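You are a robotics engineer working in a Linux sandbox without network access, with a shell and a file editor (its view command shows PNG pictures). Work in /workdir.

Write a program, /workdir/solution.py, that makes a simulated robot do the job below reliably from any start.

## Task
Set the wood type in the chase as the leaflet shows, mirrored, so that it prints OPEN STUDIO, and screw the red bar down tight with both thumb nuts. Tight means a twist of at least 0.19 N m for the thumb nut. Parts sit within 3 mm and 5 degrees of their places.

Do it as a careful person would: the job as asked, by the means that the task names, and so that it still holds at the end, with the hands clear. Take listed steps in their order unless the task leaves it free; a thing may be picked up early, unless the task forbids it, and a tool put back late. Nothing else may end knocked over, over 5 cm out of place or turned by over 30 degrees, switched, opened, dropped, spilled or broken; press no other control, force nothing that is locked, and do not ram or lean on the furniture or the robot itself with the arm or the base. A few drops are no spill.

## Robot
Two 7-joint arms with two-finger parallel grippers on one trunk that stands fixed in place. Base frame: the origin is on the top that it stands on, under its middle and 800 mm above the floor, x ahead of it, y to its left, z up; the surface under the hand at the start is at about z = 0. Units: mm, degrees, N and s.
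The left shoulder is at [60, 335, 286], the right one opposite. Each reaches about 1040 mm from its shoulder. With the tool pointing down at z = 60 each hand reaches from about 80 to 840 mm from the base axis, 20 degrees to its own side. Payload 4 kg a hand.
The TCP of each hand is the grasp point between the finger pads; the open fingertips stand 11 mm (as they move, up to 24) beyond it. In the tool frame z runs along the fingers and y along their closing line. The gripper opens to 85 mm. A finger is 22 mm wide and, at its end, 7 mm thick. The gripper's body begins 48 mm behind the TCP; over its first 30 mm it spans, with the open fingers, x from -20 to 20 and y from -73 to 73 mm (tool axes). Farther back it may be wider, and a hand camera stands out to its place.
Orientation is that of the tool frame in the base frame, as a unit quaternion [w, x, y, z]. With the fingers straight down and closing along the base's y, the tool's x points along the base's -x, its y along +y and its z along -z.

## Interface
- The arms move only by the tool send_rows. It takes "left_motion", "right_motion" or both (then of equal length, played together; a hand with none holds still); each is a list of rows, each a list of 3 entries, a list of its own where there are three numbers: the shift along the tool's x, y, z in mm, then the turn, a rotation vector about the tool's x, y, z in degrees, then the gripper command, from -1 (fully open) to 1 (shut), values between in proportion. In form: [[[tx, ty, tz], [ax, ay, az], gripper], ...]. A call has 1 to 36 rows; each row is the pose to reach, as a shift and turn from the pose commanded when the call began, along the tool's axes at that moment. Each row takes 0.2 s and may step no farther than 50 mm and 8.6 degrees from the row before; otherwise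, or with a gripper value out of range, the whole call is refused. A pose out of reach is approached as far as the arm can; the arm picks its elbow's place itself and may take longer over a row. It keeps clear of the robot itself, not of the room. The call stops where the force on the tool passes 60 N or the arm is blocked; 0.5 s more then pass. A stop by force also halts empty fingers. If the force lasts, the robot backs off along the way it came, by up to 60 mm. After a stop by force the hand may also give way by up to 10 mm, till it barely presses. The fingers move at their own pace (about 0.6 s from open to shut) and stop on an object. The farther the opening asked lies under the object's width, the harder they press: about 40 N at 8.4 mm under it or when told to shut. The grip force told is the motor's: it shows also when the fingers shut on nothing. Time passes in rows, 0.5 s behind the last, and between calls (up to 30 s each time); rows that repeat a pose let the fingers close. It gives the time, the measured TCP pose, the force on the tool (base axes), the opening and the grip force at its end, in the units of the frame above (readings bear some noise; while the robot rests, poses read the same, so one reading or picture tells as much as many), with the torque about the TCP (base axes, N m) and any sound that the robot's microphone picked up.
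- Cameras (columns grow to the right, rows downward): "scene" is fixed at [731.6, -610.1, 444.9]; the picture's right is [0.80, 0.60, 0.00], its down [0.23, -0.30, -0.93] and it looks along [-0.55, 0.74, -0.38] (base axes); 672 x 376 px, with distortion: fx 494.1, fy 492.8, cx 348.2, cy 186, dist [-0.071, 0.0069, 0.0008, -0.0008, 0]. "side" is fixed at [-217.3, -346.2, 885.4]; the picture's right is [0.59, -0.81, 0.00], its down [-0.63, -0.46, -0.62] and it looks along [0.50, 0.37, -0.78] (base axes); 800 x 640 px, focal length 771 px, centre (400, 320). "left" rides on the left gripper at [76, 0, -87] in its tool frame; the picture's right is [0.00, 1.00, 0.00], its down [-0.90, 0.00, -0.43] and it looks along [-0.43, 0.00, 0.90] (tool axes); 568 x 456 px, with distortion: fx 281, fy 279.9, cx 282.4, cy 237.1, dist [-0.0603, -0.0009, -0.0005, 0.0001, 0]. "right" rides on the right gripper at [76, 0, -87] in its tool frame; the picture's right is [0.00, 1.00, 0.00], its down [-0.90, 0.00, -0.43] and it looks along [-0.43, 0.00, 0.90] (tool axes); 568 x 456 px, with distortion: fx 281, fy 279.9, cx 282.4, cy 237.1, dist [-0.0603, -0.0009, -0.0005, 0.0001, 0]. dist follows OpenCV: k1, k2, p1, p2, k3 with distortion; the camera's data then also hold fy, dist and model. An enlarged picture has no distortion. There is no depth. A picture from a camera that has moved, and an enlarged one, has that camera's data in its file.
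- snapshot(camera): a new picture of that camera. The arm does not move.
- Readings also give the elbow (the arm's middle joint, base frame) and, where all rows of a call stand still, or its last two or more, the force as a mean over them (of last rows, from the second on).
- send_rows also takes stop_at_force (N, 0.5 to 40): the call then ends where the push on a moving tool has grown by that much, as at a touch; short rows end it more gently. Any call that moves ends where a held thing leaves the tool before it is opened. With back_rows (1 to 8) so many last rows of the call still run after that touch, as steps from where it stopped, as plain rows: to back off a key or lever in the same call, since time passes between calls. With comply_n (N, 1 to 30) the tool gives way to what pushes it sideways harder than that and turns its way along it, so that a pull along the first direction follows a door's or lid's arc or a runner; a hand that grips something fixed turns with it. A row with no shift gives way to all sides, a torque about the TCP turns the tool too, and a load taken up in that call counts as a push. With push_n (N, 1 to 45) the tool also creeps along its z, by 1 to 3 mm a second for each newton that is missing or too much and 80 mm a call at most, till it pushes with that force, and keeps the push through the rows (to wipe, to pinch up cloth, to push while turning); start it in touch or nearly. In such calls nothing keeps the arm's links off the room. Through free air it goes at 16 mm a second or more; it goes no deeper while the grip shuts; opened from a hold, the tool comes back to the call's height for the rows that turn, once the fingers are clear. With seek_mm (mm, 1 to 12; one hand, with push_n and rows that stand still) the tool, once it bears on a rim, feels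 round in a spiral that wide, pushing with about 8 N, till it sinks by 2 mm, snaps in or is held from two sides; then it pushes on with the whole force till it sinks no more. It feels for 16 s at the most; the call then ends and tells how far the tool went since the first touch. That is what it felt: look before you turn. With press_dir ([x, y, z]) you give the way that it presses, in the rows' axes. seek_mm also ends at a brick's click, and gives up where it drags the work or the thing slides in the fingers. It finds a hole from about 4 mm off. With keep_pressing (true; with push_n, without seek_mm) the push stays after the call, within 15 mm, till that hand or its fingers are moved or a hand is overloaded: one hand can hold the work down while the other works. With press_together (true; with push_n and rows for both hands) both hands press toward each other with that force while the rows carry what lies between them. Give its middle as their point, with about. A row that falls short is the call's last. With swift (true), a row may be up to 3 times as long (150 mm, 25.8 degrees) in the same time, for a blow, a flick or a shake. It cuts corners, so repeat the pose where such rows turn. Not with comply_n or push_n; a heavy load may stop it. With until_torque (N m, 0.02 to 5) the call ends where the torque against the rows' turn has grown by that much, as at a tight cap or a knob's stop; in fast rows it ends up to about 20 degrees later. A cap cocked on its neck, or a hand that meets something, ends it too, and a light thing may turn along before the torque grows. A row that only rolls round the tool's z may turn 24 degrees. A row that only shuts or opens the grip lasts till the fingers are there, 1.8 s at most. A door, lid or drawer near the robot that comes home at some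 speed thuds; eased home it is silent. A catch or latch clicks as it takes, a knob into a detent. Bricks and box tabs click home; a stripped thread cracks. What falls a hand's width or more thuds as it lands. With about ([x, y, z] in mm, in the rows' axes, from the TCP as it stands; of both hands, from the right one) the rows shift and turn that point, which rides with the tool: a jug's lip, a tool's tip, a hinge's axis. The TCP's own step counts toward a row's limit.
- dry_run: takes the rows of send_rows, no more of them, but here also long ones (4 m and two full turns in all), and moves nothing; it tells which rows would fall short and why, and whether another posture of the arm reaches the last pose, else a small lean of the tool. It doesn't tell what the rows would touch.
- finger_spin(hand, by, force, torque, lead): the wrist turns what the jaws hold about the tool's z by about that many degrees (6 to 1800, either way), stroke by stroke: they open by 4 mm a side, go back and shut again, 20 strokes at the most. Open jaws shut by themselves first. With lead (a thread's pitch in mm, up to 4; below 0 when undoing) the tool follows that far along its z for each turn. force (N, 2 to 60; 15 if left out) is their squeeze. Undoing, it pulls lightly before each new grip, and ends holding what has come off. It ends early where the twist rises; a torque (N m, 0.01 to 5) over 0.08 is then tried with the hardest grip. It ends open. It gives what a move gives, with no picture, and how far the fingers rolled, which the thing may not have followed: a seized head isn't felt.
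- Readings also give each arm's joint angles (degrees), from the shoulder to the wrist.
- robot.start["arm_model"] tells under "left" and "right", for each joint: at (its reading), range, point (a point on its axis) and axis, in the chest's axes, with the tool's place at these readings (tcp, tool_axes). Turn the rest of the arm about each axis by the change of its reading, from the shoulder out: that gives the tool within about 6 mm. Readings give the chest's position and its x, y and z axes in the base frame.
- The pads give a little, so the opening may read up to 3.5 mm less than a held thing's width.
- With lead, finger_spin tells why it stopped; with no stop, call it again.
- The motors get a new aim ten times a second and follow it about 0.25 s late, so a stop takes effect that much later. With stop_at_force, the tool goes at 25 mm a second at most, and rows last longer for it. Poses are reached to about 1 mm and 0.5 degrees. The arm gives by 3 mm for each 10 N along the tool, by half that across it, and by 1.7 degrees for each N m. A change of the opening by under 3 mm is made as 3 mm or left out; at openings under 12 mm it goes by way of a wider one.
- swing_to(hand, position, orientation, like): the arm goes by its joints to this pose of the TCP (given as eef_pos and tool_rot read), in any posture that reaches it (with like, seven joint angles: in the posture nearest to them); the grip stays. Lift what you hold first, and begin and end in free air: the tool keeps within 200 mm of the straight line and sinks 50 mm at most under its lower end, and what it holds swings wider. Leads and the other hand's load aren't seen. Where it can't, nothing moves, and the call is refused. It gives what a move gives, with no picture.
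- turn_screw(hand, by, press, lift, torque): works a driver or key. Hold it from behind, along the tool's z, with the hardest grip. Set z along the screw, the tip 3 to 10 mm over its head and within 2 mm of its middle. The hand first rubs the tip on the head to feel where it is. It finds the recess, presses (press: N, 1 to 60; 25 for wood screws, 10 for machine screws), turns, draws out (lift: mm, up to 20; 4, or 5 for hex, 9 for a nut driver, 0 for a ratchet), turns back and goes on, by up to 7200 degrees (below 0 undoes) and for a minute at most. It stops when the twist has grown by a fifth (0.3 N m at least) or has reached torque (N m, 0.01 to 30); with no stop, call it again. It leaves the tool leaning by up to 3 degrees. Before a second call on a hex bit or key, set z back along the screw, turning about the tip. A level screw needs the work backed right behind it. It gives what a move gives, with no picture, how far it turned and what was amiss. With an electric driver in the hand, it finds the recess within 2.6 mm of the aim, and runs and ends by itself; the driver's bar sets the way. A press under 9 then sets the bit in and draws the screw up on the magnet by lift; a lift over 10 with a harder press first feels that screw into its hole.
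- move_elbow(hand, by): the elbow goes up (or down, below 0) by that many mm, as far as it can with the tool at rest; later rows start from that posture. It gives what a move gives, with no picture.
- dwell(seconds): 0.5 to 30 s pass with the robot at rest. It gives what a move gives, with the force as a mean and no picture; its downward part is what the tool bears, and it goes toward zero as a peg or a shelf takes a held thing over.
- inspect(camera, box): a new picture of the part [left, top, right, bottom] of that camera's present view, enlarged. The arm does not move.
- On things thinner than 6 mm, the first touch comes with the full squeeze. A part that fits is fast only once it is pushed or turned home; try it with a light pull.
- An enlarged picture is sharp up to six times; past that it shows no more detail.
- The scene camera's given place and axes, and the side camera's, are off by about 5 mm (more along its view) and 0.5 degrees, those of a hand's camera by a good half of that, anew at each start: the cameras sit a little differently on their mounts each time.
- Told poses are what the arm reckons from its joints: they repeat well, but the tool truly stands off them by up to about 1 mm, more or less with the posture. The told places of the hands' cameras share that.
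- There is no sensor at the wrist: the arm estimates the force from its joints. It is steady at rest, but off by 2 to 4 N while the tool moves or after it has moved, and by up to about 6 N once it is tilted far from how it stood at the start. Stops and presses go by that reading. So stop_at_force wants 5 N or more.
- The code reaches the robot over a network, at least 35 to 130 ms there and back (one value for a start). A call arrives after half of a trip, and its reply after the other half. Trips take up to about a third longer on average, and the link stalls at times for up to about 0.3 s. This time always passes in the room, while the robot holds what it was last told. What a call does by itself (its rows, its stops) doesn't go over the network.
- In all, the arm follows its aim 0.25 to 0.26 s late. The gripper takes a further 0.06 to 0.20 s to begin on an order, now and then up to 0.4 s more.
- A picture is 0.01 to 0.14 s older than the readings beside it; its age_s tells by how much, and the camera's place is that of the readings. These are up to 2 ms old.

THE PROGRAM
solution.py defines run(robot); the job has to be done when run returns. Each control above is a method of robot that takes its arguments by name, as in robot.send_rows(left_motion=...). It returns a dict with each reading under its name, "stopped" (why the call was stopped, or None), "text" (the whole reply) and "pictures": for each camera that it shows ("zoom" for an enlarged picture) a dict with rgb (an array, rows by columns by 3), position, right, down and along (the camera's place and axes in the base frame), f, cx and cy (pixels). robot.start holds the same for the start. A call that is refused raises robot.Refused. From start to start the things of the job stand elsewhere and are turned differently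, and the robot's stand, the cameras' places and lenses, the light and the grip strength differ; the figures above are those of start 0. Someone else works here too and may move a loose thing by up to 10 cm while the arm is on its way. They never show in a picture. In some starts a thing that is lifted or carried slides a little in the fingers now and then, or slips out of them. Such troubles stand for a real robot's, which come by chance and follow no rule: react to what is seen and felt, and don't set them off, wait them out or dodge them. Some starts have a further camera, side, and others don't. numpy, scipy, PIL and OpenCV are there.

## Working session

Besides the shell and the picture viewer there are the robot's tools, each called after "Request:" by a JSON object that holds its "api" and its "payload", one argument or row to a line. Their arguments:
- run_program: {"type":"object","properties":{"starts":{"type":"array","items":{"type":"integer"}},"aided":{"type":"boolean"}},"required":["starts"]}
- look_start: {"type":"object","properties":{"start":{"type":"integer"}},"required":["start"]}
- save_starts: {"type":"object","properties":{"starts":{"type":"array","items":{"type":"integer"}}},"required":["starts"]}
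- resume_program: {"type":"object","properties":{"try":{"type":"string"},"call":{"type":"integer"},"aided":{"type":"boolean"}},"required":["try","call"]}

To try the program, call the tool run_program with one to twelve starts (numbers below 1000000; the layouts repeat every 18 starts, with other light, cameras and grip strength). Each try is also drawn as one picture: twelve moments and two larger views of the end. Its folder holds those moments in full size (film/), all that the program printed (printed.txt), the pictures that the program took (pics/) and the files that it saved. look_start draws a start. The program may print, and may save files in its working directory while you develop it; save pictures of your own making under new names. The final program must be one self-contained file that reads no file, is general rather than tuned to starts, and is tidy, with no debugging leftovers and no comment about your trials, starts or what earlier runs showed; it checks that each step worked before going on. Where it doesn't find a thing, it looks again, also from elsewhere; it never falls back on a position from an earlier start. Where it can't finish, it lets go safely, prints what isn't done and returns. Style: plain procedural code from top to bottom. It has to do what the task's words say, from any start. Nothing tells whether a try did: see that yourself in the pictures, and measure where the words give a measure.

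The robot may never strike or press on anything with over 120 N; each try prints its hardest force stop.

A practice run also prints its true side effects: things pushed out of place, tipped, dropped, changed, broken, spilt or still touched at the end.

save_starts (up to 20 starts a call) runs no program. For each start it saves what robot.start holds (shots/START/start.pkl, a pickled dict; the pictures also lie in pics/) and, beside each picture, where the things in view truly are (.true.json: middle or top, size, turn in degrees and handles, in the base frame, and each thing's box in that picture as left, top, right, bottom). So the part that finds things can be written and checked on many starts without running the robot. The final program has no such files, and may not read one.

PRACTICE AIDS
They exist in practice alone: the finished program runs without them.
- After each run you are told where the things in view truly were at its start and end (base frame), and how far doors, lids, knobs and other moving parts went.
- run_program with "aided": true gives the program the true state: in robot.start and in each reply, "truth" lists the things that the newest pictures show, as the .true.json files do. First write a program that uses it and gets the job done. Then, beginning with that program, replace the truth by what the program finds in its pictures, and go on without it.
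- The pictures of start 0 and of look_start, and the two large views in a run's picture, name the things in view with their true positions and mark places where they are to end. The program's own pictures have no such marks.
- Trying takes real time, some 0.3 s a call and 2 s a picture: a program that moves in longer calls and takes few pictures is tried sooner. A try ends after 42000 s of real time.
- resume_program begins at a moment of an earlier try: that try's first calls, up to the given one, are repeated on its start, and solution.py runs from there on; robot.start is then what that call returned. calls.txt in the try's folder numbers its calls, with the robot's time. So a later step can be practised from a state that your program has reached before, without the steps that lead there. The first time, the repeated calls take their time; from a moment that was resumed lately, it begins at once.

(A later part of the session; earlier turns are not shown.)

```bash
cd /workdir && cat src/50_survey.py src/55_room.py src/60_parts.py src/65_forme.py
```

```text
# ---------------------------------------------------------------- looking

def photograph(job, hand, box):
    """A view of a part of the hand camera's picture."""
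    picture = job["robot"].inspect(camera=hand, box=[int(side) for side in box])["pictures"]["zoom"]
    view = make_view(picture, hand, tool_pose(job, hand), finger_gap(job, hand))
    for arm in HANDS:
        shoulder = chain(job, arm, joint_angles(job, arm))[1][1]
        view["solids"].append((frame(p=shoulder), -np.r_[42, 42, shoulder[2]], np.full(3, 42)))
    return view


def close_up(job, hand, point, radius):
    """A view of a ball round a point."""
    lens = job["robot"].start["pictures"][hand]
    local = apply(inverse(tool_pose(job, hand) @ job["lenses"][hand] @ job["mounts"][hand]), point)
    slant = local[:2] / local[2]
    middle = lens["f"] * slant * (1 - 0.06 * min(slant @ slant, 1.5)) + (lens["cx"], lens["cy"])
    half = np.clip(radius * lens["f"] * norm(local) / local[2] ** 2, 45, 228) * np.array([284 / 228, 1])
    middle = np.clip(middle, half, np.array([568, 456]) - half)
    return photograph(job, hand, [*middle - half, *middle + half])


def station_views(job, hand):
    """The whole picture and three sharper parts of it."""
    return [photograph(job, hand, (0, 0, 568, 456))] + [photograph(job, hand, (u, 45, u + 258, 252)) for u in (20, 155, 290)]


def survey(job, offset=(0, 0), place=(0, 0), reach=np.inf):
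    """Views of the work place, from a zigzag of stations for each hand: those abreast of a place, within a reach."""
    views = []
    for hand in HANDS[::-1]:
        for x, y in np.array([(380, 476), (450, 356), (330, 236), (400, 116), (250, -4), (380, -124)]) + offset:
            if abs(y * SIDE[hand] - place[1]) < reach:
                use(job, hand)
                views += station_views(job, hand) if go(job, hand, side_pose(hand, x, y), OPEN) else []
    return views


def work_cells():
    return np.array(list(product(range(24, 540, 64), range(-560, 600, 64), [BOARD / 2])))


def find_chase(job, groups):
    """The chase's pose, from the group of views that shows it best; or None."""
    found = []
    for views in groups:
        guesses = spots(job, views, "chase", FACES[0], work_cells() * (1, 1, 2))[:4] if job["chase"] is None else [job["chase"]]
        found += [fit for guess in guesses for fit in identify(job, views, [("chase", FACES[0])], guess)]
    score, _, pose = max(found, key=lambda entry: entry[0], default=(0, None, None))
    return frame(turn(Z, heading(pose)), (*pose[:2, 3], FLOOR)) if score > 0.65 else None


def find_landmarks(job, views):
    """Some letters that stand level and are well seen. Each hand's views are read alone, as the mounts aren't known yet."""
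    landmarks = []
    for hand in HANDS:
        own = [view for view in views if view["hand"] == hand]
        for guess in spots(job, own, "U", FACES[0], work_cells())[:8]:
            seeing = views_of(job, own, guess[:3, 3], 25, 2)
            for score, kind, pose in identify(job, seeing, list(product(WIDTHS, FACES[:1])), guess)[:1]:
                under = ground(job, pose[:3, 3] + grid(25, 25))
                new = all(apart(pose, other)[0] > 25 for _, other in landmarks)
                if score > 0.68 and kind != "I" and np.ptp(under) == 0 and new:
                    landmarks.append((kind, lying(kind, FACES[0], pose[:2, 3], [heading(pose)], under[:1])[0]))
    return landmarks


def circle_round(job, hand, landmarks):
    """Close views of a landmark, with the tool turned and leaning in different ways."""
    use(job, hand)
    balls, views = obstacles(job, hand), []
    for _, pose in sorted(landmarks, key=lambda entry: norm(entry[1][:2, 3] - (340, 80 * SIDE[hand]))):
        stands = [frame(turn(Z, yaw * SIDE[hand]) @ turn(X, lean) @ DOWN, pose[:3, 3]) @ shift(z=-110)
                  for yaw, lean in ((0, 0), (90, 20), (90, -20), (180, 0), (270, 0))]
        for T in stands:
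            if posture(job, hand, T) is not None and clearance(job, balls, T, hand_boxes(OPEN)) > 20 and go(job, hand, T):
                views.append(close_up(job, hand, pose[:3, 3], 70))
        if len(views) >= 4:
            break
    return views


def calibrate(job, views, landmarks):
    """Fits the errors of both cameras' mounts to where the views show the landmarks. Tells whether they agree."""
    sights = []
    for number, (kind, pose) in enumerate(landmarks):
        marks = MARKS[kind]
        for view in views_of(job, views, pose[:3, 3], 28, 30):
            poses = [frame(p=depth * view["told"][:3, 2]) @ pose @ frame(turn(Z, yaw)) for depth in (-7, 0, 7) for yaw in (-2, 0, 2)]
            seen = best_of(job, [view], marks[:300], poses, grid(14, 1), 0.8)[1]
            seen = refine(job, [view], marks, seen, stiffness=(0.05, 0.05, 0.2, 100, 100, 0.05), reaches=(1.2, 1, 0.8))
            if match(job, [view], marks, seen) > 0.7:
                sights.append((number, view, apply(inverse(view["told"]) @ seen, 10 * Z)))
    places = np.array([apply(pose, 10 * Z) for _, pose in landmarks])
    doubt = np.r_[(4, 4, 8, 0.4, 0.4, 0.4) * 2, (20, 20, 1) * len(places)]

    def misses(x):
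        mounts, points = dict(zip(HANDS, map(twist, x[:12].reshape(2, 6)))), places + x[12:].reshape(-1, 3)
        rays = [np.cross(apply(inverse(view["told"] @ mounts[view["hand"]]), points[number]), seen / norm(seen))
                / (0.12 + 0.2 * seen[2] / view["f"]) for number, view, seen in sights]
        return np.r_[np.ravel(rays), x / doubt]

    fit = least_squares(misses, np.zeros(len(doubt)), loss="soft_l1", x_scale=doubt)
    job["mounts"] = dict(zip(HANDS, map(twist, fit.x[:12].reshape(2, 6))))
    note("calibrate", len(sights), fit.x[:12], np.median(np.abs(fit.fun)))
    return len(sights) >= 16 and np.median(np.abs(fit.fun)) < 1.5


def standing_points(job, views):
    """Points on whatever stands up from the table, by stereo between the views."""
    heights = 430 - 1 / np.linspace(1 / 430, 1 / 130, 110)
    greys, lenses, votes = [], [], []
    for view in views:
        grey = view["tone"][:380, :, 1]
        grey = grey - cv2.blur(grey, (7, 7))
        greys.append(grey / np.sqrt(cv2.blur(grey * grey, (7, 7)) + 0.03 ** 2))
        K = np.array([[view["f"], 0, view["middle"][0]], [0, view["f"], view["middle"][1]], Z])
        lenses.append(K @ inverse(camera(job, view))[:3])
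    for i, view in enumerate(views):
        others = np.argsort([norm(other["told"][:3, 3] - view["told"][:3, 3]) for other in views])[1:5]
        best, flat, height = np.zeros((3, *greys[i].shape), np.float32)
        for z in heights:
            planes = [P @ np.array([X, Y, z * Z, Z]) for P in lenses]
            first, second = np.zeros((2, *greys[i].shape), np.float32)
            for k in others:
                seen = cv2.warpPerspective(greys[k], planes[i] @ np.linalg.inv(planes[k]), greys[i].shape[::-1])
                score = cv2.blur(seen * greys[i], (7, 7))
                first, second = np.maximum(first, score), np.maximum(second, np.minimum(first, score))
            score = (first + second) / 2
            height[score > best] = z
            best = np.maximum(best, score)
            flat = best if z < FLOOR else flat
        rows, columns = np.nonzero((best > 0.6) & (best > flat + 0.15))
        rays = np.c_[np.c_[columns, rows] - view["middle"], np.full(len(rows), view["f"])] @ camera(job, view)[:3, :3].T
        eye = camera(job, view)[:3, 3]
        points = eye + rays * ((height[rows, columns] - eye[2]) / rays[:, 2])[:, None]
        votes.append(np.unique(np.round(points / 5), axis=0) * 5)
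    points = np.vstack(votes)
    support = sum(KDTree(vote).query(points)[0] < 7.5 for vote in votes if len(vote))
    points = np.unique(points[support >= 2], axis=0)
    off_board = box_distance(apply(inverse(job["chase"]), points)[:, :2], *BOARD_BOX[:, :2]) > np.where(points[:, 2] > 45, 25, 5)
    crowd = KDTree(points).query_ball_point(points, 20, return_length=True)
    return points[off_board & (crowd >= np.where(points[:, 2] > 100, 30, 15))]


# ---------------------------------------------------------------- keeping track of the parts

def sides(kind):
    """The ways in which a kind of part can lie, as options for identify."""
    return [(kind, FACES[k]) for k in {"spacer": (0, 1, 3), "strip": (0, 3), "bar": (0,), "nut": (0, 3, 5)}.get(kind, range(6))]


def outline(kind, pose):
    return apply(pose, MARKS[kind][:, :3])


def screens(job, but):
    """The solids that may hide a part, shrunk so that they don't hide what touches them."""
    return [(T, low + 0.6, high - 0.6) for T, low, high in solids(job, but)]


def taken(job, points, margin, but=None):
    """Whether any of the points lies within a margin of the chase or a known part."""
    return any(box_distance(apply(inverse(T), points), low, high).min() < margin for T, low, high in solids(job, but))


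def over_chase(job, pose, margin=0):
    return (np.abs(apply(inverse(job["chase"]), pose[:3, 3])[:2]) < np.array(SIZES["chase"][:2]) / 2 + margin).all()


def on_stud(job, kind, pose):
    """Whether this is a nut that sits on one of the studs."""
    local = apply(inverse(job["chase"]), pose[:3, 3])
    near = norm(STUDS[:, :2] - local[:2], axis=1).min() < 2.5 and local[2] < STUDS[0, 2] + 8
    return kind == "nut" and near and slope(pose[:3, 2]) < 10


def plausible(job, kind, pose, but=None):
    """Whether a part can rest like this: on the ground or on another thing, and inside of nothing."""
    points = outline(kind, pose)
    height = (points[:, 2] - ground(job, points)).min()
    core = apply(pose, [10 * X * (kind == "nut")])
    return height > -4 and (height < 4 or taken(job, points, 2, but)) and not taken(job, core, 3, but)


def levelled(job, views, part, pose):
    """The pose fitted again as standing flat on the ground, if it all but does. A part without a face gets its z up."""
    kind = part["kind"]
    if kind not in FACED and pose[2, 2] < 0:
        pose = pose @ frame(turn(Y, 180))
    level = lying(kind, FACES[0], pose[:2, 3], [heading(pose)], ground(job, pose[None, :3, 3]))[0]
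    distance, angle = apart(level, pose)
    if distance > 1.5 or angle > 3.5:
        return pose
    return refine(job, views, MARKS[kind], level, screens(job, part), LEVEL, (1.2, 0.8, 0.6))


def lose(part):
    part.update(place=part["pose"][:3, 3], pose=None, sure=False)


def known_parts(job):
    return [part for part in job["parts"] if part["pose"] is not None]


def lost_kinds(job):
    return sorted({part["kind"] for part in job["parts"] if part["pose"] is None})


def find_parts(job, views, cells):
    """Looks in the cells for the parts whose places aren't known: first for those that lie face up, then for all."""
    for least in (0.7, 0.6):
        letters = [(kind, FACES[0]) for kind in lost_kinds(job) if kind in WIDTHS and kind != "I"]
        searches = [(option, [option], 5) for kind in lost_kinds(job) for option in sides(kind)]
        if least > 0.6:
            searches = [((kind, FACES[0]), [(kind, FACES[0])], 8 + 14 * (kind in ("spacer", "strip")))
                        for kind in lost_kinds(job) if kind not in dict(letters)]
            searches += [(("U", FACES[0]), letters, len(letters) + 6)] * bool(letters)
        found = []
        for (kind, face), options, count in searches:
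            tried = []
            for guess in spots(job, views, kind, face, cells):
                if len(tried) < count and not taken(job, guess[None, :3, 3], 2) and all(apart(guess, T)[0] > 14 for T in tried):
                    tried.append(guess)
                    found += identify(job, views, options, guess, screens(job, None), leaning=True)
        for score, kind, pose in sorted(found, key=lambda entry: -entry[0]):
            waiting = [part for part in job["parts"] if part["kind"] == kind and part["pose"] is None]
            refuted = any(kind == name and apart(pose, other)[0] < 15 for name, other in job["false"])
            if score > least and waiting and not refuted and plausible(job, kind, pose):
                waiting[0].update(pose=levelled(job, views_of(job, views, pose[:3, 3], 25, 5), waiting[0], pose), sure=False)
                note("   found", kind, score, pose[:3, 3], round(slope(pose[:3, 2])))


def look_down(job, point, radius):
    """Two close views of a ball round a point, from stands 100 mm apart. There are none if neither hand gets there."""
    hands = sorted(HANDS, key=lambda hand: -SIDE[hand] * (point[1] - 0.15 * sum(tool_pose(job, arm)[1, 3] for arm in HANDS)))
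    balls = {hand: obstacles(job, hand) for hand in hands}
    for lean, hand, yaw in product(sorted(grid(40, 20), key=norm), hands, (0, 45, -45, 90, -90, 135, -135, 180)):
        now = tool_pose(job, hand)
        over = frame(turn(lean, 1) @ turn(Z, heading(now @ frame(DOWN)) + yaw) @ DOWN, point)
        stands = sorted((over @ shift(-55, y, -95) for y in (-50, 50)), key=lambda T: apart(T, now)[0])
        if all(posture(job, hand, T) is not None and clearance(job, balls[hand], T, hand_boxes(OPEN)) > 20 for T in stands):
            use(job, hand)
            views = [close_up(job, hand, point, radius) for T in stands if go(job, hand, T, OPEN)]
            if len(views) == 2:
                return views
    return []


def follow_chase(job, views):
    """Fits the chase and its contents anew, since the arms' readings stray a little with the posture.

    The error in height is taken out of the views instead.
    """
    to_chase, contents = inverse(job["chase"]), [part for part in known_parts(job) if over_chase(job, part["pose"])]
    marks = np.vstack([MARKS["chase"]] + [moved_marks(MARKS[part["kind"]][:100], to_chase @ part["pose"])
                                          for part in contents if part["sure"]])
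    seen = refit(job, views, marks, job["chase"], screens(job, None), (0.3, 0.3, 0.5, 100, 100, 1))
    job["chase"] = frame(turn(Z, heading(seen)), (*seen[:2, 3], FLOOR))
    for part in contents:
        part["pose"] = job["chase"] @ to_chase @ part["pose"]
    for view in views:
        view["told"] = shift(z=FLOOR - seen[2, 3]) @ view["told"]
    note("   chase", show(to_chase @ seen)[[0, 1, 2, 5]])


def in_sight(job, views, part):
    """The views that show a good share of a part."""
    marks = MARKS[part["kind"]]
    return [view for view in views_of(job, views, part["pose"][:3, 3], 22, 4)
            if len(shown_marks(job, view, marks, part["pose"], screens(job, part))) > 0.2 * len(marks)]


def recheck(job, views, parts):
    """Fits anew each of the parts that two of the views show, and notes whether it is still there."""
    for part in parts:
        seeing = in_sight(job, views, part)
        if len(seeing) >= 2:
            marks, others = MARKS[part["kind"]], screens(job, part)
            pose = levelled(job, seeing, part, refine(job, seeing, marks, part["pose"], others, (0.3,) * 6, (2, 1.5, 1, 0.7)))
            score = match(job, seeing, marks, pose, others)
            part["sure"] = score > 0.68 and plausible(job, part["kind"], pose, part)
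            if not part["sure"] or max(apart(pose, part["pose"])) > 2: note("   recheck", part["kind"], score, part["sure"], show(inverse(part["pose"]) @ pose))
            if part["sure"]:
                part["pose"] = pose


def view_radius(kind):
    return 70 if SIZES[kind][0] < 100 else 110


def recognise(job, views, part):
    """Tells whether the views show this very part about where it is thought to be, and notes its pose.

    If they show another letter there, the two were mixed up, and change places in the list.
    """
    kind, marks, others = part["kind"], MARKS[part["kind"]], screens(job, part)
    loose = [other for other in job["parts"] if other["pose"] is None or not over_chase(job, other["pose"])]
    rivals = {other["kind"]: other for other in loose if kind in WIDTHS and other["kind"] in WIDTHS and other["kind"] != kind}
    fits = identify(job, views, sides(kind) + list(product(rivals, FACES[:1])), part["pose"], others, leaning=True)
    fits.append((match(job, views, marks, part["pose"], others), kind, part["pose"]))
    score, seen, pose = max(fits, key=lambda fit: fit[0] * plausible(job, *fit[1:], part))
    note("   recognise", kind, "as", seen, score, fits[-1][0], show(inverse(part["pose"]) @ pose), round(slope(pose[:3, 2])))
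    if score < 0.68 or not plausible(job, seen, pose, part):
        job["false"].append((kind, part["pose"]))
        lose(part)
    elif seen != kind:
        part.update(pose=rivals[seen]["pose"], sure=False)
        rivals[seen].update(pose=pose, sure=False)
    else:
        part.update(pose=levelled(job, views, part, pose), sure=True)
    return part["sure"]


def examine(job, part):
    """Goes and looks closely at a part. Tells whether it is there."""
    in_chase = over_chase(job, part["pose"])
    views = look_down(job, part["pose"][:3, 3], view_radius(part["kind"]) + 20 * in_chase)
    part["sure"] = False
    if in_chase and views:
        follow_chase(job, views)
    recheck(job, views, known_parts(job))
    return bool(views) and (in_chase and part["sure"] or recognise(job, views, part))


def clear_room(job):
    """Takes the points that belong to parts out of the room's."""
    for T, low, high in solids(job):
        job["room"] = job["room"][box_distance(apply(inverse(T), job["room"]), low, high) > 14]


def search(job, place, reach, offset):
    """Surveys the work place within a reach of a place again, for the lost parts and those that have moved."""
    views = survey(job, offset, place, reach + 110)
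    loose = [part for part in known_parts(job) if not over_chase(job, part["pose"]) and len(in_sight(job, views, part)) >= 2]
    recheck(job, views, loose)
    for part in loose:
        if not part["sure"]:
            lose(part)
    cells = np.array([cell for cell in work_cells() if norm(cell[:2] - place[:2]) < reach + 40])
    raised = [cell + (0, 0, z) for cell in cells if over_chase(job, frame(p=cell), 50) for z in (12, 27)]
    find_parts(job, views, [*cells, *raised])
    clear_room(job)


# ---------------------------------------------------------------- the forme

def make_slot(kind, x, y, side=0, bottom=0):
    """A part's place in the chase's frame, and the side toward which it is packed."""
    return {"kind": kind, "pose": frame(turn(Z, -90), (x, y, bottom + SIZES[kind][2] / 2)), "side": side,
            "done": False, "tight": False, "steps": 0, "pushes": 0}


def make_slots():
    """All places in the order of work. A line is packed from both walls, and its third piece closes it."""
    lines = []
    for x, kinds in zip((HEAD - 21, HEAD - 76), LINES):
        widths = np.array([SIZES[kind][0] for kind in kinds])
        middles, slack = np.cumsum(widths) - widths / 2 - widths.sum() / 2, INNER - widths.sum() / 2
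        lines.append([make_slot(kinds[k], x, middles[k] + side * slack, side)
                      for k, side in ((0, -1), (1, -1), (5, 1), (4, 1), (3, 1), (2, 0))])
    nuts = [make_slot("nut", x, y, bottom=SIZES["bar"][2]) for x, y, _ in STUDS]
    return [*lines[0], make_slot("strip", HEAD - 48.5, 0), *lines[1], make_slot("bar", STUDS[0, 0] + 11, 0), *nuts]


def spins(kind):
    """The turns about its own z that leave a part looking the same."""
    step = 30 if kind == "nut" else 180 if kind in ("spacer", "strip", *"OSNI") else 360
    return [frame(turn(Z, angle)) for angle in range(0, 360, step)]


def misfit(job, part, slot):
    """How a part lies off a slot: its shift in the chase's frame, and its angle."""
    pose = inverse(job["chase"]) @ part["pose"]
    angle = slope(pose[:3, 2]) if slot["kind"] == "nut" else min(apart(slot["pose"] @ S, pose)[1] for S in spins(slot["kind"]))
    return pose[:3, 3] - slot["pose"][:3, 3], angle


def sits(job, part, slot):
    if part["kind"] != slot["kind"] or part["pose"] is None:
        return False
    offset, angle = misfit(job, part, slot)
    return norm(offset[:2]) < 2.6 and abs(offset[2]) < 1.6 and angle < 4


def finished(job, slot):
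    return slot["done"] and any(part["sure"] and sits(job, part, slot) for part in job["parts"])


def part_for(job, slot):
    """The nearest part of a slot's kind that isn't set in another slot. One whose place isn't known comes last."""
    return min((part for part in job["parts"] if part["kind"] == slot["kind"]), key=lambda part: (
        any(sits(job, part, other) for other in job["slots"] if other is not slot),
        np.inf if part["pose"] is None else norm(misfit(job, part, slot)[0])))
```

```bash
cd /workdir && cat src/70_plan.py src/80_hands.py src/90_run.py dev/debug.py
```

```text
# ---------------------------------------------------------------- planning

def grasps(kind, pose):
    """The ways to grip a part as it lies, the best first: a cost, the tool's pose in the part's frame and the width."""
    low, high = part_boxes(kind)[0]
    down, ways = -pose[2, :3], []
    axes = [(turn(Z, yaw) @ Y, Z) for yaw in range(0, 360, 30 if kind == "nut" else 90)] + [(Z, X), (-Z, X)]
    for closing, first in axes:
        across = np.cross(closing, first)
        inward = max((first, -first, across, -across), key=lambda axis: axis @ down + 0.3 * abs(axis[2]))
        width, height = (min(np.abs(axis) @ size, max(size)) for axis, size in ((closing, SIZES[kind]), (inward, high - low)))
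        if width > 60 or abs(closing @ down) > 0.7:
            continue
        middle = (low + high) / 2 * (1 - np.abs(closing))
        deep = {"bar": 3.5, "nut": height / 2 + 2.5}.get(kind, height / 2)
        depths = sorted({deep, (deep + 3.5) / 2, 3.5}, reverse=True)
        for tilt, depth, aside in product((0, 12, -12, 24, -24, 35, -35, 45, -45, 55, -55), depths, (0, 3.5, -3.5, 7, -7)):
            approach = turn(closing, tilt) @ inward
            tip = middle + (depth - height / 2) * inward + aside * np.cross(closing, inward)
            if approach @ down > 0.5:
                grasp = frame(np.c_[np.cross(closing, approach), closing, approach], tip) @ shift(z=-finger_tip(width))
                ways.append((abs(tilt) / 10 + 3 * (deep - depth) / deep + abs(aside) / 5, grasp, width))
    return sorted(ways, key=lambda way: way[0])


def pick_opening(job, hand, balls, tool, width):
    """The opening with which a hand can come to a grip and lift from it, or None."""
    if posture(job, hand, tool) is None or posture(job, hand, tool @ shift(z=-HOVER)) is None:
        return None
    for opening, margin in ((width + 16, 2.5), (width + 8, 1.2)):
        stages = [(tool @ shift(z=-back), opening) for back in (0, 15, 35, HOVER)] + [(shift(z=up) @ tool, width) for up in (0, 20, LIFT)]
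        if all(clearance(job, balls, T, hand_boxes(gap)) > margin for T, gap in stages):
            return opening
    return None


def slot_goals(job, part, slot):
    """The ways of a part into its slot: its pose when lowered, its pose when let go, the shift that presses it home,
    and how far it may drop from there. There are none if it doesn't fit between its neighbours.
    """
    kind, pose, toward = slot["kind"], slot["pose"], np.array([1, slot["side"], 0])
    landing, release, press, drop = pose, pose, 0 * Z, 0.7
    if kind == "strip":
        landing, release = shift(-30) @ pose @ frame(turn(Z, 18)), shift(-20) @ pose
    elif kind == "bar":
        drop = STUDS[0, 2] - 2
    elif kind == "nut":
        landing = release = shift(z=STUDS[0, 2] - SIZES["bar"][2] - 5.7) @ pose
    else:
        half, back = np.array(SIZES[kind])[[1, 0]] / 2, np.zeros(3)
        points = np.vstack([apply(inverse(job["chase"]) @ T, box_surface(low, high, 4)) for T, low, high in solids(job, part)])
        points = points[:, :2] - pose[:2, 3]
        for k in (0, 1):
            lane = points[np.abs(points[:, 1 - k]) < half[1 - k] - 4, k]
            low, high = lane[lane < 0].max(initial=-99) + half[k], lane[lane >= 0].min(initial=99) - half[k]
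            spare = min((high - low) / 2, 1.6)
            if spare < 0.3:
                return []
            back[k] = np.clip(-1.6 * toward[k], low + spare, high - spare)
        landing, press, drop = frame(p=back) @ pose, 1.0 * toward, 10.5
        release = pose if slot["side"] else shift(y=back[1]) @ pose
    return [(job["chase"] @ landing @ S, job["chase"] @ release @ S, job["chase"][:3, :3] @ press, drop) for S in spins(kind)]


def open_goals(job, part, near, faces):
    """Goals, as for a slot, that lay a part with one of these sides up on open, level ground that both hands reach."""
    balls = obstacles(job, HANDS[0], part)
    things = KDTree(balls[(balls[:, 2] > BOARD + 1) & (balls[:, 3] < 10), :2])
    places = [place for place in grid(360, 20) + (350, 0, 0)
              if 230 < place[0] < 480 and all(290 < norm(place[:2] - (60, y)) < 680 for y in (-335, 335))]
    goals, used = [], []
    for place in sorted(places, key=lambda place: norm(place - near) + norm(place - job["chase"][:3, 3])):
        if len(used) < 4 and all(norm(place - other) > 70 for other in used) and not over_chase(job, frame(p=place)):
            count = len(goals)
            for face in faces:
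                for pose in lying(part["kind"], face, place, range(0, 360, 45), ground(job, place[None])):
                    points = outline(part["kind"], pose)
                    under = ground(job, points + 0.15 * (points - pose[:3, 3]))
                    if np.ptp(under) == 0 and things.query(points[:, :2])[0].min() > 27:
                        goals.append((pose, pose, 0 * Z, 0.7))
            used += [place] * (len(goals) > count)
    return goals


def quarter_turns(kind, R):
    """How many quarter turns a part is from standing upright."""
    return round(slope(R[:3, 2] if kind in FACED else np.abs(R[:3, 2])) / 90)


def goal_groups(job, part, slot, pose):
    """The goals for a part that lay like this, best first: its slot, then open ground with it ever less upright."""
    kind = part["kind"]
    if slot is not None:
        yield True, slot_goals(job, part, slot)
    for turns in range(quarter_turns(kind, pose) + 1):
        yield False, open_goals(job, part, pose[:3, 3], [face for face in FACES if quarter_turns(kind, face) == turns])


def lowering(job, hand, balls, held, goal, final, margin):
    """The tool's poses that lower what it holds to a goal and press it home, as low as the fingers allow; or None."""
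    landing, release, press, most = goal
    tools = [T @ inverse(held["pose"]) for T in (landing, release)]
    steepest = 56 if not final else 4 if held["kind"] in ("nut", "bar") else 16
    if (slope(-tools[0][:3, 2]) > steepest or final and held["kind"] == "nut" and norm(held["pose"][:2, 3]) > 1.5
            or any(posture(job, hand, shift(z=up) @ tools[0]) is None for up in (0, HOVER))):
        return None
    lowest = None
    for drop in (most + HOVER, most + 20, *np.arange(most, 0.6, -0.7)):
        if any(clearance(job, balls, shift(z=drop) @ T, hand_boxes(held["width"] + more)) < margin for T in tools for more in (0, 6)):
            break
        lowest = drop
    if lowest is None or lowest > most:
        return None
    return shift(z=lowest) @ tools[0], frame(p=press + lowest * Z) @ tools[1]


def plan(job, part, slot):
    """How to move a part toward its slot, or with no slot out of the way: the hand, grasp, width and opening; or None."""
    kind, pose = part["kind"], part["pose"]
    balls = {hand: obstacles(job, hand, part) for hand in HANDS}
    ways = [(cost, hand, grasp, width) for cost, grasp, width in grasps(kind, pose) for hand in HANDS
            if all(hand != other or apart(pose @ grasp, T)[0] > 9 or apart(pose @ grasp, T)[1] > 8 for other, T in job["failed"])]
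    openings = {}
    for final, goals in goal_groups(job, part, slot, pose):
        found = []
        for number, (cost, hand, grasp, width) in enumerate(ways):
            if found and cost > found[0][0] + 0.01:
                break
            held = {"kind": kind, "pose": inverse(grasp), "width": width}
            tool = pose @ grasp
            if number not in openings:
                openings[number] = pick_opening(job, hand, balls[hand], tool, width)
            for goal in sorted(goals, key=lambda goal: apart(goal[0], pose)[1]) if openings[number] else []:
                tools = lowering(job, hand, balls[hand], held, goal, final, 1.5)
                if tools is not None:
                    angles = [joint_angles(job, hand), posture(job, hand, tool), posture(job, hand, tools[0])]
                    travel = np.abs(np.diff(angles, axis=0)).max(1).sum() + 150 * (tool_pose(job, hand)[2, 3] > 280)
                    found.append((cost, travel, (hand, grasp, width, openings[number])))
                    break
        if found:
            note("   plan", kind, "final" if final else "staged", found[0][0], len(found))
            return min(found, key=lambda entry: entry[1])[2]
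    return None


# ---------------------------------------------------------------- handling

def rise(job, hand, height=LIFT):
    straight(job, hand, shift(z=height) @ tool_pose(job, hand), 15)


def feel(job, hand, goal, force=7, step=3):
    """Moves slowly toward a pose till the tool meets something. Gives how far it stays short."""
    straight(job, hand, goal, step, stop_at_force=force)
    return apart(tool_pose(job, hand), goal)[0]


def reach_for(job, part, hand, grasp, opening):
    """Brings the open fingers round a part, after a last look at it. Tells whether they got there."""
    marks, others = MARKS[part["kind"]], screens(job, part)
    use(job, hand)
    if not go(job, hand, part["pose"] @ grasp @ shift(z=-HOVER), opening):
        return False
    views = [close_up(job, hand, part["pose"][:3, 3], view_radius(part["kind"]))]
    pose = refit(job, views, marks, part["pose"], others, LEVEL)
    note("   reach", part["kind"], hand, match(job, views, marks, pose, others), (pose - part["pose"])[:2, 3], opening)
    if match(job, views, marks, pose, others) < 0.5:
        return False
    part["pose"] = pose
    settle(job, hand, pose @ grasp @ shift(z=-HOVER))
    if feel(job, hand, pose @ grasp, 8, 5) > 1.5:
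        straight(job, hand, pose @ grasp @ shift(z=-HOVER))
        return False
    settle(job, hand, pose @ grasp)
    return True


def pick_up(job, part, hand, grasp, width, opening):
    """Grips a part and lifts it. Tells whether the fingers have shut on it."""
    if reach_for(job, part, hand, grasp, opening):
        set_fingers(job, hand, SHUT)
        note("   gripped", width, finger_gap(job, hand), job["reading"][hand + "_force"])
        if -4.5 < finger_gap(job, hand) - width < 2.5:
            job["held"] = {"hand": hand, "part": part, "kind": part["kind"], "pose": inverse(grasp), "width": width}
            lose(part)
            rise(job, hand)
            return True
        set_fingers(job, hand, opening)
        straight(job, hand, tool_pose(job, hand) @ shift(z=-HOVER))
    job["failed"].append((hand, part["pose"] @ grasp))
    return False


def holding(job):
    return finger_gap(job, job["held"]["hand"]) > job["held"]["width"] - 6


def load_pose(job):
    return tool_pose(job, job["held"]["hand"]) @ job["held"]["pose"]


def follow_load(job, view):
    """Fits anew how the part in the hand lies, since it may slide and turn between the pads."""
    held = job["held"]
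    tool, marks = tool_pose(job, held["hand"]), MARKS[held["kind"]]
    slid = [tool @ shift(z=z) @ frame(turn(Y, angle)) @ held["pose"] for z in (-3, 0, 3, 6, 9) for angle in range(-24, 25, 4)]
    guesses = load_pose(job), best_of(job, [view], marks[:300], slid, grid(7, 1, [tool[:3, 0]]), 0.7)[1]
    fits = [refine(job, [view], marks, guess, (), (0.1, 0.1, 0.7, 100, 0.7, 0.3), (1.5, 1, 0.7, 0.5), tool[:3, :3]) for guess in guesses]
    scores = [match(job, [view], marks, pose) - doubt for pose, doubt in zip(fits, (0, 0.08))]
    note("   load", np.array(scores), show(inverse(tool) @ fits[np.argmax(scores)] @ inverse(held["pose"])))
    if max(scores) > 0.5:
        held["pose"] = inverse(tool) @ fits[np.argmax(scores)]


def look_ahead(job, goal):
    """From beside a goal, takes a look at the part in the hand and at what lies about the goal."""
    hand, radius = job["held"]["hand"], view_radius(job["held"]["kind"])
    view = close_up(job, hand, (goal[:3, 3] + load_pose(job)[:3, 3]) / 2, radius + 10)
    follow_load(job, view)
    if over_chase(job, goal):
        half = np.array(SIZES[job["held"]["kind"]]) / 2 + 1
        view["solids"].append((load_pose(job), -half, half))
        follow_chase(job, [view])
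        for part in known_parts(job):
            if part["sure"] and over_chase(job, part["pose"]) and in_sight(job, [view], part):
                part["pose"] = refine(job, [view], MARKS[part["kind"]], part["pose"], screens(job, part),
                                      (1, 1, 100, 100, 100, 1), (1, 0.7, 0.5))


def choose_goal(job, slot, lay, margin):
    """Where the part in the hand goes: whether into its slot, and the tool's poses for that; or None."""
    held = job["held"]
    balls = obstacles(job, held["hand"])
    for final, goals in goal_groups(job, held["part"], slot, lay):
        for goal in sorted(goals, key=lambda goal: apart(goal[0], load_pose(job))[1]):
            tools = lowering(job, held["hand"], balls, held, goal, final, margin)
            if tools is not None:
                return final, *tools
    return None


def let_go(job):
    """Opens the fingers a little and lifts them clear. The part is then thought to lie under where it was held."""
    held, pose = job["held"], load_pose(job)
    points = outline(held["kind"], pose)
    held["part"]["pose"] = shift(z=-max((points[:, 2] - ground(job, points)).min(), 0)) @ pose
    if not holding(job):
        note("   SLIPPED", held["kind"], pose[:3, 3])
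        lose(held["part"])
    job["held"] = None
    set_fingers(job, held["hand"], held["width"] + 6)
    rise(job, held["hand"])


def set_down_here(job):
    """Lowers the part in the hand till it touches, and lets it go."""
    hand, points = job["held"]["hand"], outline(job["held"]["kind"], load_pose(job))
    if holding(job):
        feel(job, hand, shift(z=-points[:, 2].min()) @ tool_pose(job, hand))
    let_go(job)


def lower(job, landing):
    """Lowers the part in the hand, taking aim just above the type's height. Tells whether it got all the way down."""
    held = job["held"]
    hand, bottom = held["hand"], outline(held["kind"], landing @ held["pose"])[:, 2].min()
    entry = shift(z=FLOOR + SIZES["O"][2] + 3 - bottom) @ landing
    if not straight(job, hand, shift(z=LIFT) @ landing) or feel(job, hand, entry, step=5) > 2.5:
        return False
    settle(job, hand, entry)
    short = feel(job, hand, landing, step=2.5)
    note("   landing", held["kind"], (tool_pose(job, hand) - landing)[:3, 3], job["reading"][hand + "_force"])
    return short < 2.5


def put_down(job, slot):
    """Carries the part in the hand into its slot, or else to open ground. Tells whether it is a nut, held on its stud."""
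    hand, lay = job["held"]["hand"], load_pose(job)
    for attempt, aside in enumerate([(0, 0), (0, 0), (0.5, 0.6), (-0.5, -0.6), (0, 0), (0, 0), (0, 0)]):
        slot = slot if attempt < 4 else None
        aim = choose_goal(job, slot, lay, 1) if holding(job) else None
        if aim is None:
            break
        above = shift(z=LIFT) @ aim[1]
        if not any(holding(job) and go(job, hand, frame(p=-back * above[:3, 0] * (1, 1, 0)) @ above) for back in (45, 0)):
            slot = None
            continue
        look_ahead(job, aim[1] @ job["held"]["pose"])
        way = choose_goal(job, slot, lay, 0.5)
        if way is None or max(apart(way[1], aim[1])) > 25:
            continue
        final, landing, release = way
        if lower(job, shift(*aside) @ landing) and holding(job):
            if final and job["held"]["kind"] == "nut":
                return True
            if final:
                feel(job, hand, shift(*aside, tool_pose(job, hand)[2, 3] - landing[2, 3]) @ release, 15)
            let_go(job)
            return False
        if holding(job):
            job["room"] = job["room"] if final else np.vstack([job["room"], (*load_pose(job)[:2, 3], 15)])
            rise(job, hand, above[2, 3] - tool_pose(job, hand)[2, 3])
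    if holding(job):
        go(job, hand, lay @ inverse(job["held"]["pose"]))
    set_down_here(job)
    return False


def spin(job, hand, part, slot):
    """Screws down the nut between the fingers, by four turns or till it is tight, and lifts the fingers clear."""
    before = tool_pose(job, hand)
    job["reading"] = job["robot"].finger_spin(hand=hand, by=1500, force=15, torque=TIGHT, lead=PITCH)
    sunk = before[2, 3] - tool_pose(job, hand)[2, 3]
    note("   spin", job["reading"]["stopped"], job["reading"].get("fingers rolled"), job["reading"].get("sound"), sunk)
    slot["tight"] = "rose to the torque" in (job["reading"]["stopped"] or "")
    part.update(pose=shift(z=-sunk) @ part["pose"], sure=False)
    set_fingers(job, hand, SIZES["nut"][0] + 14)
    rise(job, hand)
    straight(job, hand, shift(z=LIFT) @ before)


def move(job, part, slot):
    """Takes a part toward its slot, or with no slot out of the way. Tells whether there was a way to try."""
    way = plan(job, part, slot)
    if way is not None and pick_up(job, part, *way) and put_down(job, slot):
        part["pose"], job["held"] = load_pose(job), None
        spin(job, way[0], part, slot)
    return way is not None


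def free_pose(job, poses, opening, but=None):
    """A hand and one of the poses, such that the hand can come down into it; the hand at work first. Or None."""
    for hand in sorted(HANDS, key=lambda hand: tool_pose(job, hand)[2, 3]):
        balls = obstacles(job, hand, but)
        for T in sorted(poses, key=lambda T: apart(T, tool_pose(job, hand))[1]):
            if all(posture(job, hand, S) is not None and clearance(job, balls, S, hand_boxes(opening)) > 1
                   for S in (T, T @ shift(z=-20), T @ shift(z=-HOVER))):
                return hand, T
    return None


def push(job, part, direction, travel):
    """Pushes a part in the chase with shut fingers, level or down on its highest end, till it goes no farther."""
    points, middle = outline(part["kind"], part["pose"]), part["pose"][:3, 3]
    if direction[2] < 0:
        top = middle + 0.75 * (points[points[:, 2].argmax()] - middle)
        tips, yaw = [(*(top + k * (middle - top))[:2], points[:, 2].max() + 3) for k in (0, 0.2, 1)], heading(job["chase"])
    else:
        behind = middle + (((points - middle) @ direction).min() - 14) * direction
        tips, yaw = [(*behind[:2], FLOOR + 4)], np.degrees(np.arctan2(direction[1], direction[0]))
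    for tip in tips:
        way = free_pose(job, [frame(turn(Z, yaw + more) @ DOWN, tip) @ shift(z=-finger_tip(SHUT)) for more in (0, 180)], SHUT)
        if way is not None:
            hand, start = way
            use(job, hand)
            if go(job, hand, start @ shift(z=-HOVER), SHUT):
                settle(job, hand, start @ shift(z=-HOVER))
                if feel(job, hand, start, 7, 5) < 2:
                    short = feel(job, hand, frame(p=(travel + 6) * direction) @ start, 8, 2)
                    note("   pushed", part["kind"], direction, travel, short, job["reading"][hand + "_force"])
                    straight(job, hand, frame(p=-3 * direction) @ tool_pose(job, hand))
                    part.update(pose=frame(p=travel * direction) @ part["pose"], sure=False)
                rise(job, hand)
            return


def screw(job, part, slot):
    """Puts the fingers round a nut that sits on its stud, and screws it on."""
    place, width = part["pose"][:3, 3], SIZES["nut"][0]
    part["pose"] = frame(p=place)
    poses = [frame(turn(Z, yaw) @ DOWN, place - 2.5 * Z) @ shift(z=-finger_tip(width)) for yaw in range(0, 360, 45)]
    way = free_pose(job, poses, width + 10, part)
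    if way is not None and reach_for(job, part, way[0], inverse(part["pose"]) @ way[1], width + 10):
        spin(job, way[0], part, slot)


# ---------------------------------------------------------------- the job

def prepare(job):
    """Surveys the work place, calibrates the hands' cameras and finds the things. Tells whether that worked."""
    for hand in HANDS:
        rise(job, hand, 350 - tool_pose(job, hand)[2, 3])
    for hand in sorted(HANDS, key=lambda hand: -SIDE[hand] * tool_pose(job, hand)[1, 3]):
        park(job, hand)
    for offset in OFFSETS:
        views = survey(job, offset)
        job["chase"] = find_chase(job, [[view for view in views if view["hand"] == hand] for hand in HANDS])
        if job["chase"] is None:
            continue
        job["room"] = standing_points(job, views[::4])
        landmarks = find_landmarks(job, views)
        close = [view for hand in HANDS for view in circle_round(job, hand, landmarks)]
        if landmarks and calibrate(job, views + close, landmarks):
            job["chase"] = find_chase(job, [views + close])
            if job["chase"] is not None:
                note("chase", show(job["chase"]))
                find_parts(job, views, work_cells())
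                clear_room(job)
                return True
    return False


def slack(job, part, slot):
    """The direction in which a part that lies almost in its slot still has to be pushed, and how far; or None."""
    offset, angle = misfit(job, part, slot)
    if slot["kind"] == "nut" or slot["pushes"] > 3 or angle > 12 or abs(offset[1]) > 6 or not -30 < offset[0] < 3:
        return None
    if slot["kind"] == "bar":
        return (-Z, offset[2] + 3) if norm(offset[:2]) < 2.6 and (offset[2] > 1.2 or angle > 1.5) else None
    lags = [(job["chase"][:3, 0], -offset[0], 1.3), (job["chase"][:3, 1] * slot["side"], -offset[1] * slot["side"], 0.9)]
    return next(((way, lag) for way, lag, allowed in lags if lag > allowed + 0.3 * slot["pushes"] and abs(offset[2]) < 1.6), None)


def strays(job, but):
    """The parts that lie in the chase, but in no slot."""
    return [part for part in known_parts(job) if part is not but and over_chase(job, part["pose"])
            and not on_stud(job, part["kind"], part["pose"]) and not any(sits(job, part, slot) for slot in job["slots"])]


def make_room(job, part):
    """Takes the nearest loose neighbour of a part out of the way."""
    points = outline(part["kind"], part["pose"])
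    gaps = [(KDTree(points).query(outline(other["kind"], other["pose"]))[0].min(), other) for other in known_parts(job)
            if other is not part and not over_chase(job, other["pose"])]
    for gap, other in sorted(gaps, key=lambda entry: entry[0]):
        if gap < 45 and (not examine(job, other) or move(job, other, None)):
            return
    job["failed"].clear()


def look_for(job, part, slot):
    """Searches for a lost part: round where it was last, and the next time everywhere."""
    place, part["place"], offset = part["place"], None, OFFSETS[slot["steps"] % 3]
    if place is not None:
        return search(job, place, 170, offset)
    search(job, np.zeros(3), np.inf, offset)
    slot["steps"] += 3
    job["false"].clear()


def advance(job, slot):
    """Looks at the part that belongs in a slot, and does the next thing that it needs."""
    part = part_for(job, slot)
    note(slot["kind"], "step", slot["steps"], None if part["pose"] is None else part["pose"][:3, 3])
    if part["pose"] is None:
        return look_for(job, part, slot)
    if not examine(job, part) or finished(job, slot):
        return
    lag, seated = slack(job, part, slot), sits(job, part, slot)
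    if over_chase(job, part["pose"]): note("   misfit", *misfit(job, part, slot))
    if lag is not None:
        slot["pushes"] += 1
        push(job, part, *lag)
    elif seated and (slot["tight"] or slot["kind"] != "nut"):
        slot["done"] = True
    elif on_stud(job, part["kind"], part["pose"]):
        screw(job, part, slot)
    elif strays(job, part):
        stray = strays(job, part)[0]
        if examine(job, stray) and any(stray is other for other in strays(job, part)):
            move(job, stray, None)
    elif not move(job, part, slot):
        make_room(job, part)


def fill_slots(job):
    """Works on the first slot that isn't finished, till all are. Tells whether they are."""
    while True:
        slot = next((slot for slot in job["slots"] if not finished(job, slot)), None)
        if slot is None or slot["steps"] >= 16:
            return slot is None
        slot["steps"] += 1
        advance(job, slot)


def run(robot):
    slots = make_slots()
    job = {"robot": robot, "reading": robot.start, "slots": slots,
           "parts": [{"kind": slot["kind"], "pose": None, "sure": False, "place": None} for slot in slots],
           "chase": None, "room": np.zeros((0, 3)), "held": None, "false": [], "failed": [],
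           "mounts": {hand: np.eye(4) for hand in HANDS}, "opening": {hand: OPEN for hand in HANDS}}
    job["lenses"] = {hand: inverse(tool_pose(job, hand)) @ camera_pose(robot.start["pictures"][hand]) for hand in HANDS}
    try:
        if prepare(job) and fill_slots(job):
            for part in job["parts"]:
                part["sure"] = False
            fill_slots(job)
        for hand in HANDS:
            park(job, hand)
    except robot.Refused as refusal:
        print("A move was refused:", refusal)
        if job["held"] is not None:
            set_down_here(job)
    left = [slot["kind"] for slot in slots if not finished(job, slot)]
    print("Not done: " + ", ".join(left) if left else "The type is set and both nuts are tight.")


# ---- dev only
import pickle as _pickle
np.set_printoptions(precision=2, suppress=True, linewidth=250, legacy="1.25")
_META, _JOB = [], {}
def note(*a): print("[%.0f #%d]" % (_JOB["job"]["reading"]["time"], len(_META)) if _JOB else "", *[round(float(x), 2) if isinstance(x, (float, np.floating)) else x for x in a], flush=True)
def show(T): return np.r_[T[:3, 3], turn_vector(T[:3, :3])]
_photograph = photograph
def photograph(job, hand, box):
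    _JOB["job"] = job
    v = _photograph(job, hand, box)
    _META.append(dict(hand=hand, tool=tool_pose(job, hand), opening=finger_gap(job, hand), tag="wide" if box[2] - box[0] > 567 else "tile" if box[1] == 45 and box[3] == 252 else "close", q={h: joint_angles(job, h) for h in HANDS},
                      parts=[dict(p) for p in job["parts"]], chase=job["chase"], mounts=dict(job["mounts"]), room=job["room"].astype(np.float32) if len(_META) % 10 == 0 else None, held=job["held"] and dict(job["held"])))
    _pickle.dump(_META, open("meta.pkl", "wb"))
    return v
_send = send
def send(job, hand, poses, opening=None, **options):
    _JOB["job"] = job
    ok = _send(job, hand, poses, opening, **options)
    r = job["reading"]; extra = [l[:160] for l in r["text"].splitlines() if not l.startswith(("left_", "right_", "time", "chest", "right joints", "left joints", "stopped"))]
    if not ok or extra: note("  send", hand, (r["stopped"] or "")[:75], extra, "F", r[hand + "_force"], "off %.1f %.1f" % apart(tool_pose(job, hand), poses[-1]))
    return ok
_route = route
def route(job, hand, goal):
    r = _route(job, hand, goal)
    if r is None: note("  no route", hand, show(tool_pose(job, hand)), show(goal), joint_angles(job, hand))
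    return r
```

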